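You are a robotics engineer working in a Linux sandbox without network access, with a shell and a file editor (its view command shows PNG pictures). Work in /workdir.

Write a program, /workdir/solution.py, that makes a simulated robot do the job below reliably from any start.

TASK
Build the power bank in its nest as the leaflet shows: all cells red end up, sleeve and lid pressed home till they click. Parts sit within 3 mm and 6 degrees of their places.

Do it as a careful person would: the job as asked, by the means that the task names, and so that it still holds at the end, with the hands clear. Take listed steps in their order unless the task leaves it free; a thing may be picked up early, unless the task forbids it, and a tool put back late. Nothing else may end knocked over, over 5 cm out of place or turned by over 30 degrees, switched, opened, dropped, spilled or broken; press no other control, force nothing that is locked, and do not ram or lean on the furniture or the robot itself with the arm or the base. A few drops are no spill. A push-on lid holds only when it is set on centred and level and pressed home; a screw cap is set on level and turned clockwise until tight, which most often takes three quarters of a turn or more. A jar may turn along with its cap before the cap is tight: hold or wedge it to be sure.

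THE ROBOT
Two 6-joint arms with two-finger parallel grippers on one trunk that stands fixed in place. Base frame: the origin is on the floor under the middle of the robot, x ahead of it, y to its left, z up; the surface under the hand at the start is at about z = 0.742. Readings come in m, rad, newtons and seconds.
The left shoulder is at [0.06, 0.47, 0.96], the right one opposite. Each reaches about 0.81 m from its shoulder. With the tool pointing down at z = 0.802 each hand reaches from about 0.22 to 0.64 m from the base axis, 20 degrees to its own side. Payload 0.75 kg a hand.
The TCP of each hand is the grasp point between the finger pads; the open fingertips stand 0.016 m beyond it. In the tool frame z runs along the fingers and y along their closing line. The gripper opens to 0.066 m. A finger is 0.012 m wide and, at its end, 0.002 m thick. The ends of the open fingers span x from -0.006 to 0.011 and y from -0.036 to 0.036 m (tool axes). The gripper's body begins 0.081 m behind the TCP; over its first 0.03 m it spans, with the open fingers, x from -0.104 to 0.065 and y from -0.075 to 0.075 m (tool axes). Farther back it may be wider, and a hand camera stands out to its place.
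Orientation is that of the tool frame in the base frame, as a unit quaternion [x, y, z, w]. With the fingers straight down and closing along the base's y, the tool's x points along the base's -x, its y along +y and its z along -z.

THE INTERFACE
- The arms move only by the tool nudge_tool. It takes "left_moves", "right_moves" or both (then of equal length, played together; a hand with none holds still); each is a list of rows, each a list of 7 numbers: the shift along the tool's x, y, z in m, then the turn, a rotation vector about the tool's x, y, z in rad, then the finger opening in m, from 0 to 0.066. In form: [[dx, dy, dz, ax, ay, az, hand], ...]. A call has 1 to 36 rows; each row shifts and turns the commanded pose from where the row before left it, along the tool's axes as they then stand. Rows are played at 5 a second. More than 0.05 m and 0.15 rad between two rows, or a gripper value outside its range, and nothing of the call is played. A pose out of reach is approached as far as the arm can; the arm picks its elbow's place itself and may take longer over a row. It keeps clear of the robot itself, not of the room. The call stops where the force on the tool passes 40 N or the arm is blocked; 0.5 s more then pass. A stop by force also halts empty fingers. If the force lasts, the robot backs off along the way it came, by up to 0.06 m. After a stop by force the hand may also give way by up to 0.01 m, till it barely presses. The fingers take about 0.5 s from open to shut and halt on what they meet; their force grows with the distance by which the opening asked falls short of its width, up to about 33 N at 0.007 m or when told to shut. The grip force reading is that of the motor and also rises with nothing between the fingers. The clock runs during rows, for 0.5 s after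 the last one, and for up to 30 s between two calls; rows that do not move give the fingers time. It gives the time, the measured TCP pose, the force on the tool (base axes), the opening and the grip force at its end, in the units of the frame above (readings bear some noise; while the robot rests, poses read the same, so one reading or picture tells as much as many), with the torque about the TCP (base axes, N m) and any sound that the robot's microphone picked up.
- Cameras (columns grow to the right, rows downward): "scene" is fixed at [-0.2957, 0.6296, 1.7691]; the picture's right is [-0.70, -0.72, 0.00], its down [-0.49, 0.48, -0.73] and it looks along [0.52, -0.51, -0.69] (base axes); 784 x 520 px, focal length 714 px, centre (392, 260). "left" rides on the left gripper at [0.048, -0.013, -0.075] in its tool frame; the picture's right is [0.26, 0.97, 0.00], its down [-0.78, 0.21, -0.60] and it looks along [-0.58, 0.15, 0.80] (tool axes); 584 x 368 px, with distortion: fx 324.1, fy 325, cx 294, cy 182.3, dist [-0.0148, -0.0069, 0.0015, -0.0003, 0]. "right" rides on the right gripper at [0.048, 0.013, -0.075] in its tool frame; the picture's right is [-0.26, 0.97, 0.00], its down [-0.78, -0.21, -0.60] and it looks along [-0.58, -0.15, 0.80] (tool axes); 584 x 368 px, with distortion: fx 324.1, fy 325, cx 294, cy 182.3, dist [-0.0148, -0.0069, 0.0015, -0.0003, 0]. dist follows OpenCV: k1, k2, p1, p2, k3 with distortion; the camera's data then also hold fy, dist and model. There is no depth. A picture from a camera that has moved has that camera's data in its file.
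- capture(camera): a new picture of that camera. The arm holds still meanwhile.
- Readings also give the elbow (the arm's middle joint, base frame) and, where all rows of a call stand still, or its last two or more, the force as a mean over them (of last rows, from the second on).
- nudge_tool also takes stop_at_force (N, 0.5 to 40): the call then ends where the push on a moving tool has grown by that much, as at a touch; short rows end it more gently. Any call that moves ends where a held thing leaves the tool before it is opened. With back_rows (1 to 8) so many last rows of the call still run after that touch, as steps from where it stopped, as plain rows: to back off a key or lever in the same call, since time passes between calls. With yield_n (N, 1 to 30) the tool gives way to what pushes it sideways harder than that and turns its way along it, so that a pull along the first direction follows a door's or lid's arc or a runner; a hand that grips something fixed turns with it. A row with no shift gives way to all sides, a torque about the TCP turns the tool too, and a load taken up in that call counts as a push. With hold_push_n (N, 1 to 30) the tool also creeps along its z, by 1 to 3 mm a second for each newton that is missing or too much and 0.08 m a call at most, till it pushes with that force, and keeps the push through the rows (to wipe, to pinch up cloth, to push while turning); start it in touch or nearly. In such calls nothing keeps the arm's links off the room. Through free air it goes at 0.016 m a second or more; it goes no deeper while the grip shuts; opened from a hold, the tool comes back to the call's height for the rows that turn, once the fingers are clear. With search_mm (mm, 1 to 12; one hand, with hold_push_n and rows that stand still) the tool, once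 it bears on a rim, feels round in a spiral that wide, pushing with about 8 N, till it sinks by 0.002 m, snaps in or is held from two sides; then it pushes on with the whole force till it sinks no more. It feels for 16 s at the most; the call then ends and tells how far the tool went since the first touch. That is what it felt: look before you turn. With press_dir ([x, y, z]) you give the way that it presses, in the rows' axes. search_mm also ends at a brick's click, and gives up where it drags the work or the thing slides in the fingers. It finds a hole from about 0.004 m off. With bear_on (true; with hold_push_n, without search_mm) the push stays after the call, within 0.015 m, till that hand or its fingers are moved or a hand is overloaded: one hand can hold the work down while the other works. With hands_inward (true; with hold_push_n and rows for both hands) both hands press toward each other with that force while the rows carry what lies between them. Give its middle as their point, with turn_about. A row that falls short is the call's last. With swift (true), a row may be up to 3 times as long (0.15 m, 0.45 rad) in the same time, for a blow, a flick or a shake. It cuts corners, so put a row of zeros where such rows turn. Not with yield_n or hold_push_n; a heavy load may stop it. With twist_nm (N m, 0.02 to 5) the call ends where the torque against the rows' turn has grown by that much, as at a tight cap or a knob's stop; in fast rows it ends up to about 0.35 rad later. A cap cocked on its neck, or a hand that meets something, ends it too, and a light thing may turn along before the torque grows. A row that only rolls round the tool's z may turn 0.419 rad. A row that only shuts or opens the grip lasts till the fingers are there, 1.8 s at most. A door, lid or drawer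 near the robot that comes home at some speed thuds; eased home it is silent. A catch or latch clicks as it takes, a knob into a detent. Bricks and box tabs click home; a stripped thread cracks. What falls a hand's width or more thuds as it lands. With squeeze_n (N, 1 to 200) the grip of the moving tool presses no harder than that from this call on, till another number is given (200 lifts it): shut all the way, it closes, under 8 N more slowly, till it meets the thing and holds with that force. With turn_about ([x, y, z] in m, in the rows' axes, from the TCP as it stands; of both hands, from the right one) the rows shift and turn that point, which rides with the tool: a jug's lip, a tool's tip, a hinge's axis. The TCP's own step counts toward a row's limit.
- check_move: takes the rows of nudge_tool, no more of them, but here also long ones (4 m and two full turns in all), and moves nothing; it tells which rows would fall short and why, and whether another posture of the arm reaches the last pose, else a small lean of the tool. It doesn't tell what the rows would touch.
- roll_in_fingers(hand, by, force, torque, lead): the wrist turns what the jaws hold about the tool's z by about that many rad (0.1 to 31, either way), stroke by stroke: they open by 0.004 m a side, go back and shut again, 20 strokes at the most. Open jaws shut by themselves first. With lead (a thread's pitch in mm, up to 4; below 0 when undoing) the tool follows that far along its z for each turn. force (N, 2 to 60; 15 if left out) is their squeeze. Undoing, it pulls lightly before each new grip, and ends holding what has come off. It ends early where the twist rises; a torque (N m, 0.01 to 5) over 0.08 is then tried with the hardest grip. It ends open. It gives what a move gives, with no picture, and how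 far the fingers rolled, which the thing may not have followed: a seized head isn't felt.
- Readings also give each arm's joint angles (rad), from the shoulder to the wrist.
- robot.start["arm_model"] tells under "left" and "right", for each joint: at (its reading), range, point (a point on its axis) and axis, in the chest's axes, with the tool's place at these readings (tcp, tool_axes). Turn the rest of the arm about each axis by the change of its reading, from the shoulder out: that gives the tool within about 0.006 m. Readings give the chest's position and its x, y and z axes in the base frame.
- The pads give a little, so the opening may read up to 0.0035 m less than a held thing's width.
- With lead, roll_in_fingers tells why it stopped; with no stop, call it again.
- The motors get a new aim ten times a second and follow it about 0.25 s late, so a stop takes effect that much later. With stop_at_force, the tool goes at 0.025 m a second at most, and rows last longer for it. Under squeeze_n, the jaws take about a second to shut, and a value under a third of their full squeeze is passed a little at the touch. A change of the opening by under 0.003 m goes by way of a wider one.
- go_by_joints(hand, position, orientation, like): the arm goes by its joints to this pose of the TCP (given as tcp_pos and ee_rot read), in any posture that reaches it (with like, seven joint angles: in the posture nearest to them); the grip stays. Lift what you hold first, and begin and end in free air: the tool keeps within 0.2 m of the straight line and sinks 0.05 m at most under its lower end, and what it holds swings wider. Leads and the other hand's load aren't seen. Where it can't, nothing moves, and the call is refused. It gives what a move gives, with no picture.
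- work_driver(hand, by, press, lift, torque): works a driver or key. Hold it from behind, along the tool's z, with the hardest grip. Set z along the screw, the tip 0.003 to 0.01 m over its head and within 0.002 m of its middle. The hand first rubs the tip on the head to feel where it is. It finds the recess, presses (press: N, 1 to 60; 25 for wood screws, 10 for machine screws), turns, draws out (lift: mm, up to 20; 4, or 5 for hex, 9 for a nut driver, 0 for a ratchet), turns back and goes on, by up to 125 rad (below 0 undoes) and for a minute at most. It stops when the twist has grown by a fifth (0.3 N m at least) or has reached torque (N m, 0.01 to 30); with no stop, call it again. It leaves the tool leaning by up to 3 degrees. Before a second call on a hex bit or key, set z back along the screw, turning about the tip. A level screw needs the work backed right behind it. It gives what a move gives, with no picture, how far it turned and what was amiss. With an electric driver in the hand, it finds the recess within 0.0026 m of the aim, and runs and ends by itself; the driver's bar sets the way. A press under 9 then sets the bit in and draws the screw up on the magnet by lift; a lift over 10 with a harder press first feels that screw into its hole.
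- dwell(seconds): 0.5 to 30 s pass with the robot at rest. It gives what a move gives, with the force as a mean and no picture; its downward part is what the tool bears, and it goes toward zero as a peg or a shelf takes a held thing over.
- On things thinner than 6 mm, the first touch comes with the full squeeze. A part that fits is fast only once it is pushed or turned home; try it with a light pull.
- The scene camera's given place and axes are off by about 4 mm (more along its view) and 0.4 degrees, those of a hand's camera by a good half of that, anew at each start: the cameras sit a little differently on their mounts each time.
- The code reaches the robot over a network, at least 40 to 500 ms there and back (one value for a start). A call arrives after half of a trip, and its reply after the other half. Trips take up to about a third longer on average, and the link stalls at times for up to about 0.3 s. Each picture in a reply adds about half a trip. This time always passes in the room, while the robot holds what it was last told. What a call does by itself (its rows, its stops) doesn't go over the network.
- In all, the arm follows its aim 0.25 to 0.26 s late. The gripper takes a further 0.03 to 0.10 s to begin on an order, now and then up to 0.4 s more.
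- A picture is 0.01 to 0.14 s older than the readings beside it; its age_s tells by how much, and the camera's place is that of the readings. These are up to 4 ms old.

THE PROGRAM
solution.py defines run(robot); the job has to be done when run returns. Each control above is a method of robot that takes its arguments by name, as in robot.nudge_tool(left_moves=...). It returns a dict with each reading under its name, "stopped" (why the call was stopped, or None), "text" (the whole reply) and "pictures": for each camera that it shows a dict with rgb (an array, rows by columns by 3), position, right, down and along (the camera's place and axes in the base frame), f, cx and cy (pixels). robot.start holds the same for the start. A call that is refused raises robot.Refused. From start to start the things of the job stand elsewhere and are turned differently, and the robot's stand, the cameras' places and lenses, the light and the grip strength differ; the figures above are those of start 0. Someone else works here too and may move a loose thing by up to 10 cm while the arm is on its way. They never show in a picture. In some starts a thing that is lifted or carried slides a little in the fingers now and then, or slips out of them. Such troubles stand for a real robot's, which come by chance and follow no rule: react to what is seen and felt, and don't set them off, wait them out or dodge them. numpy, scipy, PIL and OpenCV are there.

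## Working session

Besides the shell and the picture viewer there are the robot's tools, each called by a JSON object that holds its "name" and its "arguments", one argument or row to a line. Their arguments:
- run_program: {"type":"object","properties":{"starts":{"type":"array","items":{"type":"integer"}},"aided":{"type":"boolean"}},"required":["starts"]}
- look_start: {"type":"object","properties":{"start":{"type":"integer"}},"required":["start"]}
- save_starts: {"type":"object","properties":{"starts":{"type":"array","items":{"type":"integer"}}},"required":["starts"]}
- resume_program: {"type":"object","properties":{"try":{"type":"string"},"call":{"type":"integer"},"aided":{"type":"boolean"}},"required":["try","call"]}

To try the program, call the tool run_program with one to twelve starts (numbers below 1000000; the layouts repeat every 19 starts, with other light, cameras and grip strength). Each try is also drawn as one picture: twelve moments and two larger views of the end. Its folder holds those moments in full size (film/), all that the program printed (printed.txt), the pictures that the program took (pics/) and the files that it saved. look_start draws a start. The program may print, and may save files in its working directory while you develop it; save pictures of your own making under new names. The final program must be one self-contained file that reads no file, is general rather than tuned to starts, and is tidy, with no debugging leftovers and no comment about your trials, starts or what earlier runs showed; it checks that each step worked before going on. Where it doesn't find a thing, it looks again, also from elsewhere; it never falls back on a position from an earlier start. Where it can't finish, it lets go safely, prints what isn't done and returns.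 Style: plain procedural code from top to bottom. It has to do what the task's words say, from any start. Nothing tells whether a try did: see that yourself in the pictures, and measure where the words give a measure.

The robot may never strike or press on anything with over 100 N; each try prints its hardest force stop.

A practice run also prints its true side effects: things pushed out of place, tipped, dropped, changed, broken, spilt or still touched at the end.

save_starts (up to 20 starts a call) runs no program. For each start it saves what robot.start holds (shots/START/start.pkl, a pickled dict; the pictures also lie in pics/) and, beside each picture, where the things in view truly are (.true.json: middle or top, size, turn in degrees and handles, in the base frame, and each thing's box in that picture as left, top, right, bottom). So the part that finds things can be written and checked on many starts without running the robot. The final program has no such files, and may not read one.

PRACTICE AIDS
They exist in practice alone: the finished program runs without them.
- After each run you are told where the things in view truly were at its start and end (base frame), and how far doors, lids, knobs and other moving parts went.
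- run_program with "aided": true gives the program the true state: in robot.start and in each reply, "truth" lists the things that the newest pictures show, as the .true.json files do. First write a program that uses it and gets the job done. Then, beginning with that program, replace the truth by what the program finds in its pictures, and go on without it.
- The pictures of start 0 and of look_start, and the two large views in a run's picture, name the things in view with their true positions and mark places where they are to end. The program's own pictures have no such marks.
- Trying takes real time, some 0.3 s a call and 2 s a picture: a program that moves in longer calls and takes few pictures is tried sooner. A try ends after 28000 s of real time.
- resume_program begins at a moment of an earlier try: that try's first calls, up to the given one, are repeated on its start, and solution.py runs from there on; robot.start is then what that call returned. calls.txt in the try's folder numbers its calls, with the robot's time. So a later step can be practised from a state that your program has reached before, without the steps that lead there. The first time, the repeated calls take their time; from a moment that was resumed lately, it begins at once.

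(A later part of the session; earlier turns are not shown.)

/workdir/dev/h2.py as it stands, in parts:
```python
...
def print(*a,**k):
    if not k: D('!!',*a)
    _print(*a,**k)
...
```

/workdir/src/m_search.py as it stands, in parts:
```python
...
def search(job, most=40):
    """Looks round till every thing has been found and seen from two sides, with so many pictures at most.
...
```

View /workdir/v/a.png

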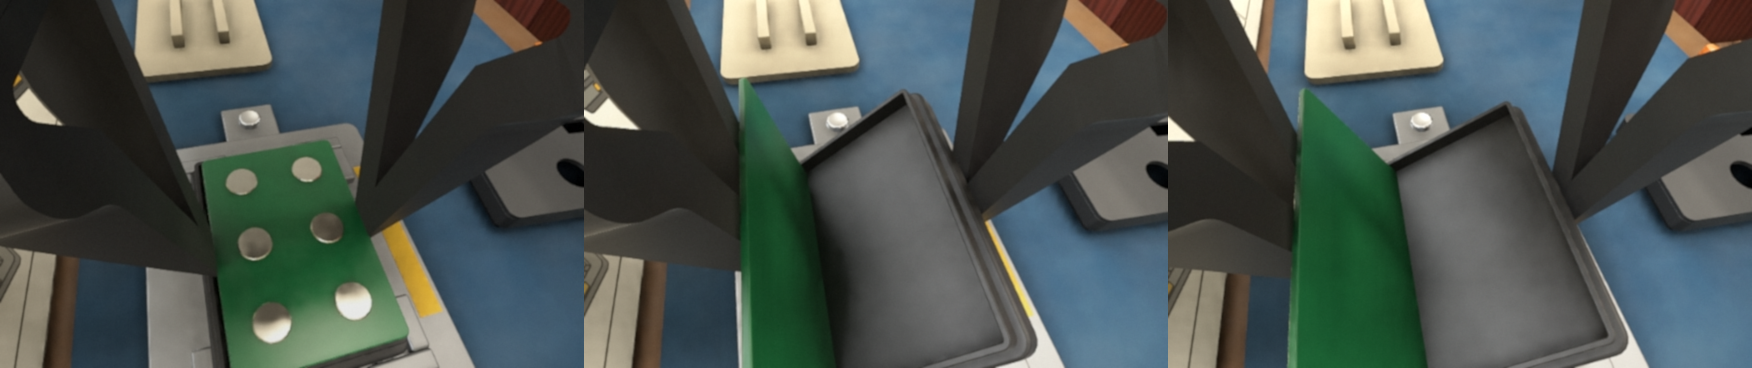

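```bash
cd /workdir; python - <<'E'
import glob,re
for d in sorted(glob.glob('runs/0[56]*/dbg.txt')):
    L=open(d).read().split('\n')
    for i,l in enumerate(L):
        if re.search(r'== green',l):
            seg=L[i+1:]
            w=next((x for x in seg[:60] if 'way green held' in x),None)
            a=next((k for k,x in enumerate(seg[:140]) if re.search(r'\]   at ',x) or '==' in x),None)
            if not w or a is None or '==' in seg[a]: continue
            s=next((x for x in seg[a:a+8] if 'sits' in x),'')
            lk=next((x for x in seg[a:a+8] if 'look' in x),'')
            n=0
            for x in seg[:a][::-1]:
                if 'look' in x: break
                n+=1
            print(d[5:17],re.search(r'tilt (\d+)',w)[1],'tip',re.search(r'tip (\S+ \S+ \S+)',w)[1],'|',seg[a].split('at')[1][:52],'steps',n,'|',s[8:50],'|',(re.search(r'cap\S* \S+',lk) or [''])[0])
E
```

```text
058_start62/ 9 tip -0.8 0.2 -1.7 |  0.1 0.0 9.2 0.5 0.5 0.4 lift 0.013000000000000001 p steps 8 | sits True 0.4 0.2 -0.3 -1.1 -0.9 -0.1 | cap 0.69/0.7/0.7
058_start70/ 24 tip 0.0 0.0 0.7 |  -1.9 -1.6 6.9 -0.5 0.7 -0.2 lift 0.0130000000000000 steps 14 | sits True -0.2 0.5 -0.5 -0.1 -0.1 -0.1 | cap 0.76/0.9/0.6
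058_start71/ 20 tip -0.4 -0.1 0.6 |  -0.2 0.3 7.8 0.0 0.5 0.1 lift 0.011 p -5.4 steps 3 | sits True 0.0 -0.0 -0.3 -0.4 -0.2 -0.5 | cap 0.66/1.0/0.2
058_start72/ 20 tip -1.1 0.0 -0.3 |  -0.2 -0.2 9.5 -0.7 0.6 0.2 lift 0.01300000000000000 steps 4 | sits True -0.4 0.0 -1.3 -0.4 -0.3 0.6 | cap 0.67/0.9/0.8
058_start75/ 43 tip -16.0 0.2 0.4 |  0.1 -0.3 10.7 -0.2 0.2 0.2 lift 0.01300000000000000 steps 4 | sits True 0.3 -0.1 -0.0 0.1 -0.0 0.3 | cap 0.64/0.4/0.1
058_start76/ 9 tip 0.3 -0.0 -2.0 |  0.2 0.3 12.4 -0.6 -0.1 0.2 lift 0.01300000000000000 steps 1 | sits True -0.1 -0.4 -0.2 -0.8 -0.3 0.4 | cap 0.68/0.8/0.2
059_start78/ 12 tip 0.0 0.1 -0.9 |  -0.6 -0.5 11.2 -0.8 0.6 0.0 lift 0.0130000000000000 steps 14 | sits True 0.1 0.0 -0.6 -1.1 -0.2 0.4 | cap 0.55/0.9/0.4
059_start79/ 24 tip -0.3 -0.1 0.1 |  -0.2 -0.3 9.9 -0.8 0.4 0.2 lift 0.01300000000000000 steps 2 | sits True 0.2 -0.1 -1.0 0.1 -1.0 0.6 | cap 0.61/0.9/0.5
059_start80/ 20 tip 0.2 0.0 -0.2 |  -0.0 -0.0 10.4 -1.6 1.1 0.3 lift 0.0130000000000000 steps 6 | sits True -0.1 -0.1 -0.8 -0.9 -0.2 0.7 | cap 0.62/1.0/0.4
059_start82/ 20 tip 0.8 0.0 1.0 |  -0.0 -0.4 8.8 -0.6 0.5 -0.0 lift 0.011 p -9.2 steps 1 | sits True 0.5 -0.1 -0.7 -0.5 0.5 0.3 | cap 0.68/0.9/0.1
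059_start86/ 12 tip 0.1 0.1 -0.9 |  0.6 0.8 9.8 -0.1 0.4 -0.2 lift 0.013000000000000001 steps 14 | sits True -0.2 0.2 -0.5 -0.6 -0.2 0.1 | cap 0.66/0.8/0.4
059_start87/ 16 tip -8.8 0.0 -1.6 |  0.1 -0.0 13.1 -0.3 0.7 0.2 lift 0.01300000000000000 steps 6 | sits True 0.1 -0.2 -0.1 0.1 -1.1 0.0 | cap 0.72/0.7/0.2
059_start88/ 21 tip 0.5 -0.0 -0.2 |  0.4 -0.1 12.1 -0.0 0.2 0.2 lift 0.01300000000000000 steps 8 | sits True 0.2 -0.1 -0.7 -0.1 -0.6 -0.1 | cap 0.60/0.9/0.3
060_start102 21 tip 0.6 0.1 0.4 |  -0.1 0.4 9.8 -0.3 0.2 0.0 lift 0.013000000000000001 steps 8 | sits True 0.4 0.4 -0.7 -0.8 0.3 0.5 | cap 0.63/0.9/0.1
060_start104 33 tip 0.1 -0.0 0.4 |  -0.1 0.2 12.8 0.0 0.0 -0.0 lift 0.01300000000000000 steps 1 | sits True 0.2 0.5 -0.5 0.0 -1.1 -0.2 | cap 0.66/0.9/0.4
060_start112 12 tip 0.7 0.0 -1.7 |  -0.2 0.1 13.0 0.6 -0.1 0.2 lift 0.01300000000000000 steps 0 | sits True -0.0 -0.3 -1.1 -1.6 0.2 -0.3 | cap 0.64/0.9/0.1
060_start96/ 4 tip -0.1 0.1 -2.0 |  0.2 0.3 11.9 0.0 0.2 0.5 lift 0.013000000000000001  steps 1 | sits True 0.5 -0.4 -0.2 -0.8 -0.7 0.2 | cap 0.63/0.7/0.8
060_start98/ 24 tip -0.8 -0.2 0.4 |  -0.6 0.2 10.2 -0.8 0.9 0.0 lift 0.01300000000000000 steps 14 | sits True -0.5 -2.1 -0.0 0.4 -2.2 -0.0 | cap 0.61/0.9/0.9
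061_start103 17 tip 0.3 0.2 1.8 |  1.3 0.7 9.4 0.4 0.5 0.0 lift 0.0095 p -4.1 steps 16 | sits True 0.4 -0.1 -0.8 -0.3 0.8 0.1 | cap 0.67/1.0/0.5
062_start113 44 tip -17.1 0.4 1.1 |  -1.2 -0.4 8.8 -0.4 0.2 -0.4 lift 0.0130000000000000 steps 14 | sits True -0.0 -0.5 -0.2 0.2 -0.4 0.3 | cap 0.61/0.5/0.3
062_start114 12 tip -0.7 0.0 -0.7 |  0.2 -0.3 13.2 -0.1 0.1 0.2 lift 0.01300000000000000 steps 0 | sits True 0.2 -0.1 -0.3 -0.9 -0.1 0.5 | cap 0.58/0.8/0.3
062_start115 4 tip -0.1 -0.0 -2.0 |  -0.5 1.2 8.0 -0.2 0.5 0.3 lift 0.013000000000000001 steps 14 |  | cap? 0.17/0.7/0.0
062_start116 12 tip -0.0 -0.1 -1.6 |  0.3 0.3 12.4 -0.4 0.2 0.3 lift 0.013000000000000001 steps 6 | sits False -0.6 1.2 1.4 4.2 -2.2 1.0 | cap 0.46/0.9/1.3
062_start117 24 tip -0.8 0.0 0.7 |  0.3 -0.2 8.1 -0.1 0.2 0.1 lift 0.011 p -5.7 steps 9 | sits True 0.2 -0.4 -0.5 -0.2 -1.1 -0.1 | cap 0.56/1.0/0.2
062_start118 20 tip -0.3 0.0 0.3 |  0.1 -0.3 13.4 -0.2 -0.1 0.2 lift 0.0130000000000000 steps 0 | sits True -0.0 -0.3 -0.8 -0.2 -0.1 0.6 | cap 0.58/1.0/0.4
```

```bash
cd /workdir; cat src/j_plan.py src/i_room.py
```

```text
# ----------------------------------------------------------------------------
# Planning: which hand, which grip, and whether the thing has to be set down on
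# the way so that it can be gripped anew or by the other hand.
# ----------------------------------------------------------------------------

HOVER = 45 * MM
RELAY_COST = 9


def site(base, offset, entry=0.0, lift=0.0, cost=0.0):
    """A place for a thing: an offset from another thing, or a pose if `base` is None. The thing
    first meets something at `entry` above the place, and it is let go at `lift` above it."""
    return Record(base=base, offset=offset, entry=entry, lift=lift, cost=cost)


def pose_at(place):
    return place.base.pose @ place.offset if place.base else place.offset


def spins_of(thing):
    return np.array([level((0, 0, 0), k * 2 * np.pi / thing.folds) for k in range(thing.folds)])


def is_lying(thing):
    """Whether a thing is not upright; for a held one, whether it was picked up so."""
    return thing.lay if thing.holder else tilt_of(thing.pose) > 0.5


def is_thin(thing):
    """Whether a thing is so thin that, to pick it off the table, the fingertips have to touch that."""
    return thing.height < 5 * MM


def cell_grips(thing):
    """The camera sees a cell swing in the fingers only if it does not look along it."""
    for (rank, height), tilt, flip in itertools.product(enumerate(thing.tips), range(0, 181, 10), (0, np.pi)):
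        R = about_y(np.pi - tilt * DEG) @ about_z(flip)
        grip = pose(UP * (height + 4 * MM) - R @ (TIP - 4 * MM * UP), R)
        yield grip, 0.5 * rank + 2 * max(1 - abs(apply(grip, (48 * MM, 0, -75 * MM))[0]) / (25 * MM), 0)


def upright_grips(thing):
    offsets = (0,) if thing.folds == ROUND else range(-24, 25, 8)
    for (rank, height), tilt, flip, x in itertools.product(enumerate(thing.tips), range(-44, 45, 4), (0, np.pi), offsets):
        R = about_y(np.pi - tilt * DEG) @ about_z(flip)
        tip = (x * MM, 0, height + TIP_HALF_WIDTH * abs(np.sin(tilt * DEG)))
        yield pose(tip - R @ TIP, R), 1.5 * rank + (x / 13) ** 2


def righting_grips(thing):
    """Grips from all round, for a part that has fallen over."""
    closing = turn((np.pi / 2 * on_its_side(thing), 0, 0))
    for quarter, along, tilt, flip in itertools.product(range(4), (-0.6, 0, 0.6), range(-60, 61, 10), (0, np.pi)):
        face = pose(UP * thing.height / 2, closing @ about_y(quarter * np.pi / 2))
        length, _, depth = np.abs((2 * thing.form["high"][0], thing.width, thing.height) @ face[:3, :3])
        R = about_y(np.pi - tilt * DEG) @ about_z(flip)
        sunk = min(0.6 * depth + 2 * MM, 12 * MM) - 0.6 * TIP_HALF_WIDTH * abs(np.sin(tilt * DEG))
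        if length > 20 * MM or not along:
            yield face @ pose((along * length / 2, 0, depth / 2 - sunk) - R @ TIP, R), 2 * along ** 2


def grips_of(thing):
    """Tool poses in the thing's frame, and their costs."""
    grips = cell_grips if thing.kind == "cell" else righting_grips if is_lying(thing) else upright_grips
    return [np.array(column, float) for column in zip(*grips(thing))]


def posture_cost(arm, tools):
    """How awkward each tool pose is for the arm; infinite where it cannot be held above the table."""
    q = motor_angles(arm, tools)
    bend = np.maximum(q[..., 2] + arm.zeros[2] - ELBOW_CRANK, 0.01)
    tilt = np.arccos(np.clip(-tools[..., 2, 2], -1, 1))
    cost = (tilt / (45 * DEG)) ** 2 + (0.7 / bend) ** 2 + (0.35 / np.maximum(q[..., 4], 0.01)) ** 2
    lowest = (tools[..., 2, :3] @ HAND["corners"].T).min(axis=-1) + tools[..., 2, 3]
    cost += 50 * np.maximum(q[..., 1] - HIGHEST[1] + 0.1, 0)
    fine = ((q > LOWEST + 0.1) & (q < HIGHEST - (0.1, 0.04, 0.1, 0.1, 0.1, 0.1))).all(axis=-1)
    fine &= (bend > 0.25) & (q[..., 4] > 0.2)
    return np.where(fine & (lowest > TABLE + 17 * MM), cost, np.inf)


def opening_for(thing, margin=None):
    """The opening with this margin a side, or else the one for picking up. A lying cell guides the fingers round itself."""
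    margin = margin or (2.7 if thing.kind == "cell" and is_lying(thing) else 4) * MM
    return min(width_of(thing) + 2 * margin, WIDE_OPEN)


def crowding(arm, thing, T, tool, opening, cloud):
    """The cost of the hand's nearness to other things while it handles `thing` at T."""
    jaws = jaws_shape(round(opening / MM))
    room = room_to_fixtures(arm, motor_angles(arm, tool), opening)
    if room < 0.8 * MM or lowest_of([(jaws, tool)]) < TABLE - (5 if is_thin(thing) else 2) * MM:
        return np.inf
    room = min(room, room_to_fixtures(arm, motor_angles(arm, raised(tool, 20 * MM)), WIDE_OPEN),
               distance_to(HAND, tool, np.r_[cloud, apply(T, thing.cloud)]) - 3 * MM, distance_to(jaws, tool, cloud))
    return (3 * MM / room) ** 1.5 if room > 0.8 * MM else np.inf


def leans_for(thing):
    """Slight changes to the first grip, in the thing's frame, for where the plain grips are awkward.
    An upright part is gripped leaning away from the robot; a lying one less deeply, and turned a little."""
    if thing.holder or thing.folds == ROUND and not is_lying(thing):
        return []
    if is_lying(thing):
        shallow = inv(thing.pose) @ raised(thing.pose, 2.5 * MM)
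        return [shallow @ pose(R=about_z(spin * DEG)) for spin in ((0, 5, -5) if thing.folds == ROUND else (0,))]
    pivot, side = pose(UP * thing.tips[0]), np.sign(thing.pose[0, 1])
    return [pivot @ pose(R=turn((-side * roll * DEG, 0, 0))) @ inv(pivot) for roll in (4, 8)]


def plan(job, thing, goals, spots, obstacles, lean):
    """The next leg of the cheapest way to one of the goals, or None if there is none.

    Costs are tabled by place, grip (with its hand) and spin. Nearness to other things is
    worked out only for the entries that the cheapest way would use. After setbacks the
    grips' costs are shuffled, so that the same failure is not repeated."""
    grips, grip_costs = grips_of(thing)
    arms = [arm for arm in job.arms.values() for _ in grips]
    grips, grip_costs = np.r_[grips, grips], np.r_[grip_costs, grip_costs]
    grip_costs += job.dice.uniform(0, 3 * max(job.setbacks - 1, 0), len(grips))
    if thing.holder:
        arms, grips, grip_costs = arms + [thing.holder], np.r_[grips, [inv(thing.pose)]], np.r_[grip_costs, 0]
    spins, cloud = spins_of(thing), cloud_of(other for other in obstacles if other is not thing)
    places = [site(None, pose_of(thing) @ lean)] + goals + spots
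    poses = np.array([raised(pose_at(place), place.lift) for place in places])
    table = np.empty((len(places), len(grips), len(spins)))
    for arm in job.arms.values():
        own = np.array([other is arm for other in arms])
        for i, place in enumerate(places):
            tools = poses[i] @ spins @ grips[own, None]
            above = posture_cost(arm, raised(tools, place.entry - place.lift + HOVER))
            table[i, own] = (posture_cost(arm, tools) + 0.2 * above) * (2 if place.base else 1) + place.cost
    if thing.holder:
        table[0] = np.inf
        table[0, -1] = 0
    checked, best, first_spot = {(0, len(grips) - 1, 0)} if thing.holder else set(), table.min(axis=2), 1 + len(goals)
    while True:
        stops = [best[1:first_spot]]
        for _ in range(2 if spots else 0):
            onward = (best[first_spot:] + grip_costs + np.min(stops[-1], axis=0)).min(axis=1) + RELAY_COST
            stops.append(np.r_[best[1:first_spot], best[first_spot:] + onward[:, None]])
        way, total, i = [], None, 0
        for costs in stops[::-1]:
            by_grip = best[i] + grip_costs + costs.min(axis=0)
            g = by_grip.argmin()
            total = total or by_grip[g]
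            way += [(i, g, table[i, g].argmin())]
            i = 1 + costs[:, g].argmin()
            way += [(i, g, table[i, g].argmin())]
            if i < first_spot:
                break
        if not np.isfinite(total):
            return None
        if checked.issuperset(way):
            (_, g, before), (i, _, after) = way[:2]
            return Record(arm=arms[g], grip=lean @ spins[before] @ grips[g], place=places[i], spin=spins[after],
                          tool=poses[i] @ spins[after] @ grips[g], final=i < first_spot, cost=total)
        for i, g, s in set(way) - checked:
            checked.add((i, g, s))
            opening = opening_for(thing, 2 * MM if 0 < i < first_spot else None)
            table[i, g, s] += crowding(arms[g], thing, poses[i], poses[i] @ spins[s] @ grips[g], opening, cloud)
            best[i, g] = table[i, g].min()
# ----------------------------------------------------------------------------
# Room: how near the hand comes to things, and paths that keep clear of them.
# ----------------------------------------------------------------------------

CRUISE = TABLE + 120 * MM


def cloud_of(things):
    return np.vstack([np.zeros((0, 3))] + [apply(thing.pose, thing.cloud) for thing in things if not thing.holder])


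def load_of(job, arm):
    return next((thing for thing in job.things if thing.holder is arm), None)


def on_its_side(thing):
    """Whether the jaws close along a thing's z instead of its y, because it has come to stand on a long side."""
    return thing.folds < ROUND and abs(thing.pose[1, 2] if thing.holder else thing.pose[2, 1]) > 0.7


def width_of(thing):
    return thing.height if on_its_side(thing) else thing.width


def bodies_at(job, arm, tool, opening):
    """The shapes that move with the tool, each with its pose."""
    load = load_of(job, arm)
    gap = width_of(load) if load else opening
    return [(HAND, tool), (jaws_shape(round(gap / MM)), tool)] + ([(load.form, tool @ load.pose)] if load else [])


def lowest_of(bodies):
    return min(apply(T, form["corners"])[:, 2].min() for form, T in bodies)


@lru_cache(64)
def hand_outline(gap):
    """Points along the edges of the hand and its fingers."""
    edges = [corners[[a, b]] for corners in HAND["solids"] + jaws_shape(gap)["solids"]
             for face in ConvexHull(corners).simplices for a, b in itertools.combinations(face, 2)]
    points = np.vstack([np.linspace(a, b, int(size(b - a) / (8 * MM)) + 2) for a, b in edges])
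    return points[np.unique(np.floor(points / (5 * MM)), axis=0, return_index=True)[1]]


def room_to_fixtures(arm, joints, opening):
    """The hand's room to the wall behind the leaflet and to the robot's own deck. The controller
    keeps off the deck by its readings, with a margin, so the pose as it is read counts as well."""
    points = hand_outline(round(opening / MM))
    true, read = apply(tool_pose(arm, joints), points), apply(tool_at(arm.hand, joints), points)
    return min(arm.fence - true[:, 0].max(), distance_to(DECK, np.eye(4), true) + 4 * MM,
               distance_to(DECK, np.eye(4), read) - 2 * MM)


def room_at(job, arm, joints, cloud):
    bodies = bodies_at(job, arm, tool_pose(arm, joints), arm.opening)
    return min(lowest_of(bodies) - TABLE, room_to_fixtures(arm, joints, arm.opening),
               *(distance_to(form, T, cloud) for form, T in bodies))


def room_along(job, arm, start, end, cloud):
    steps = int(np.abs(end - start) @ (30, 30, 25, 10, 10, 6)) + 2
    return min(room_at(job, arm, joints, cloud) for joints in np.linspace(start, end, steps)[1:])


def ways_out(job, arm, joints):
    """Postures near these joints with the hand at cruising height or above, more and more drawn in."""
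    postures = []
    for drawn_in, extra in ((0, 0), (0.3, 0.02), (0, 0.07), (0.7, 0.06), (1.2, 0.1)):
        q = np.clip(joints + drawn_in * np.array([0, -0.6, 1, 0, -0.3, 0]), LOWEST + 0.1, HIGHEST - 0.1)
        q[4] = max(q[4], min(joints[4], 0.25))
        while q[1] > -1 and lowest_of(bodies_at(job, arm, tool_pose(arm, q), arm.opening)) < CRUISE + extra:
            q[1] -= 0.03
        postures.append(q)
    return postures


def path_to(job, arm, end):
    """Waypoints to the motor angles `end`: the first path with ample room, or else the roomiest."""
    start, cloud = arm.joints, cloud_of(known(job))
    enough = min(20 * MM, 0.8 * room_at(job, arm, start, cloud), 0.8 * room_at(job, arm, end, cloud))
    if np.abs(end - start).max() < 0.25 and room_along(job, arm, start, end, cloud) >= enough:
        return [end]
    outs = [(q, room_along(job, arm, start, q, cloud)) for q in ways_out(job, arm, start)]
    ins = [(q, room_along(job, arm, q, end, cloud)) for q in ways_out(job, arm, end)]
    best, most = None, -np.inf
    for i, k in sorted(itertools.product(range(len(outs)), repeat=2), key=sum):
        room = min(outs[i][1], ins[k][1])
        if room > most:
            room = min(room, room_along(job, arm, outs[i][0], ins[k][0], cloud) - 5 * MM)
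        if room > most:
            best, most = [outs[i][0], ins[k][0], end], room
        if most >= enough:
            break
    if most < min(0, enough):
        raise Trouble("there is no free path")
    return best


def park_joints(arm):
    side = 1 if arm.hand == "left" else -1
    return np.array([-0.1 * side, -0.55, 2.25, 0, 1.3, 0])


def move_to(job, arm, joints):
    if np.isnan(joints).any():
        raise Trouble("the place is out of reach")
    if not arm.aim_known:
        name_aim(job, arm, slack_aim(arm))
    follow(job, arm, path_to(job, arm, joints), rest=1)


def park(job, arm):
    if size(arm.joints - park_joints(arm)) > 0.2:
        move_to(job, arm, park_joints(arm))


def travel(job, arm, tool):
    """Takes the tool to a pose in free air, with the other arm out of the way."""
    for other in job.arms.values():
        if other is not arm:
            park(job, other)
    move_to(job, arm, motor_angles(arm, tool))
    name_aim(job, arm, arm.aim)


def rise(job, arm, height):
    """Straight up, as far as the arm's reach allows."""
    tool = tool_pose(arm)
    path = motor_angles(arm, np.array([raised(tool, h) for h in np.linspace(0, height, 5)[1:]]))
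    follow(job, arm, [joints for joints in path if joints[2] > ELBOW_CRANK + 0.1], stride=12 * MM, rest=1)


def get_clear(job, arm):
    """Straight up till the hand and its load have room on all sides."""
    for _ in range(5):
        if room_at(job, arm, arm.joints, cloud_of(known(job))) > 8 * MM:
            break
        rise(job, arm, 25 * MM)
```

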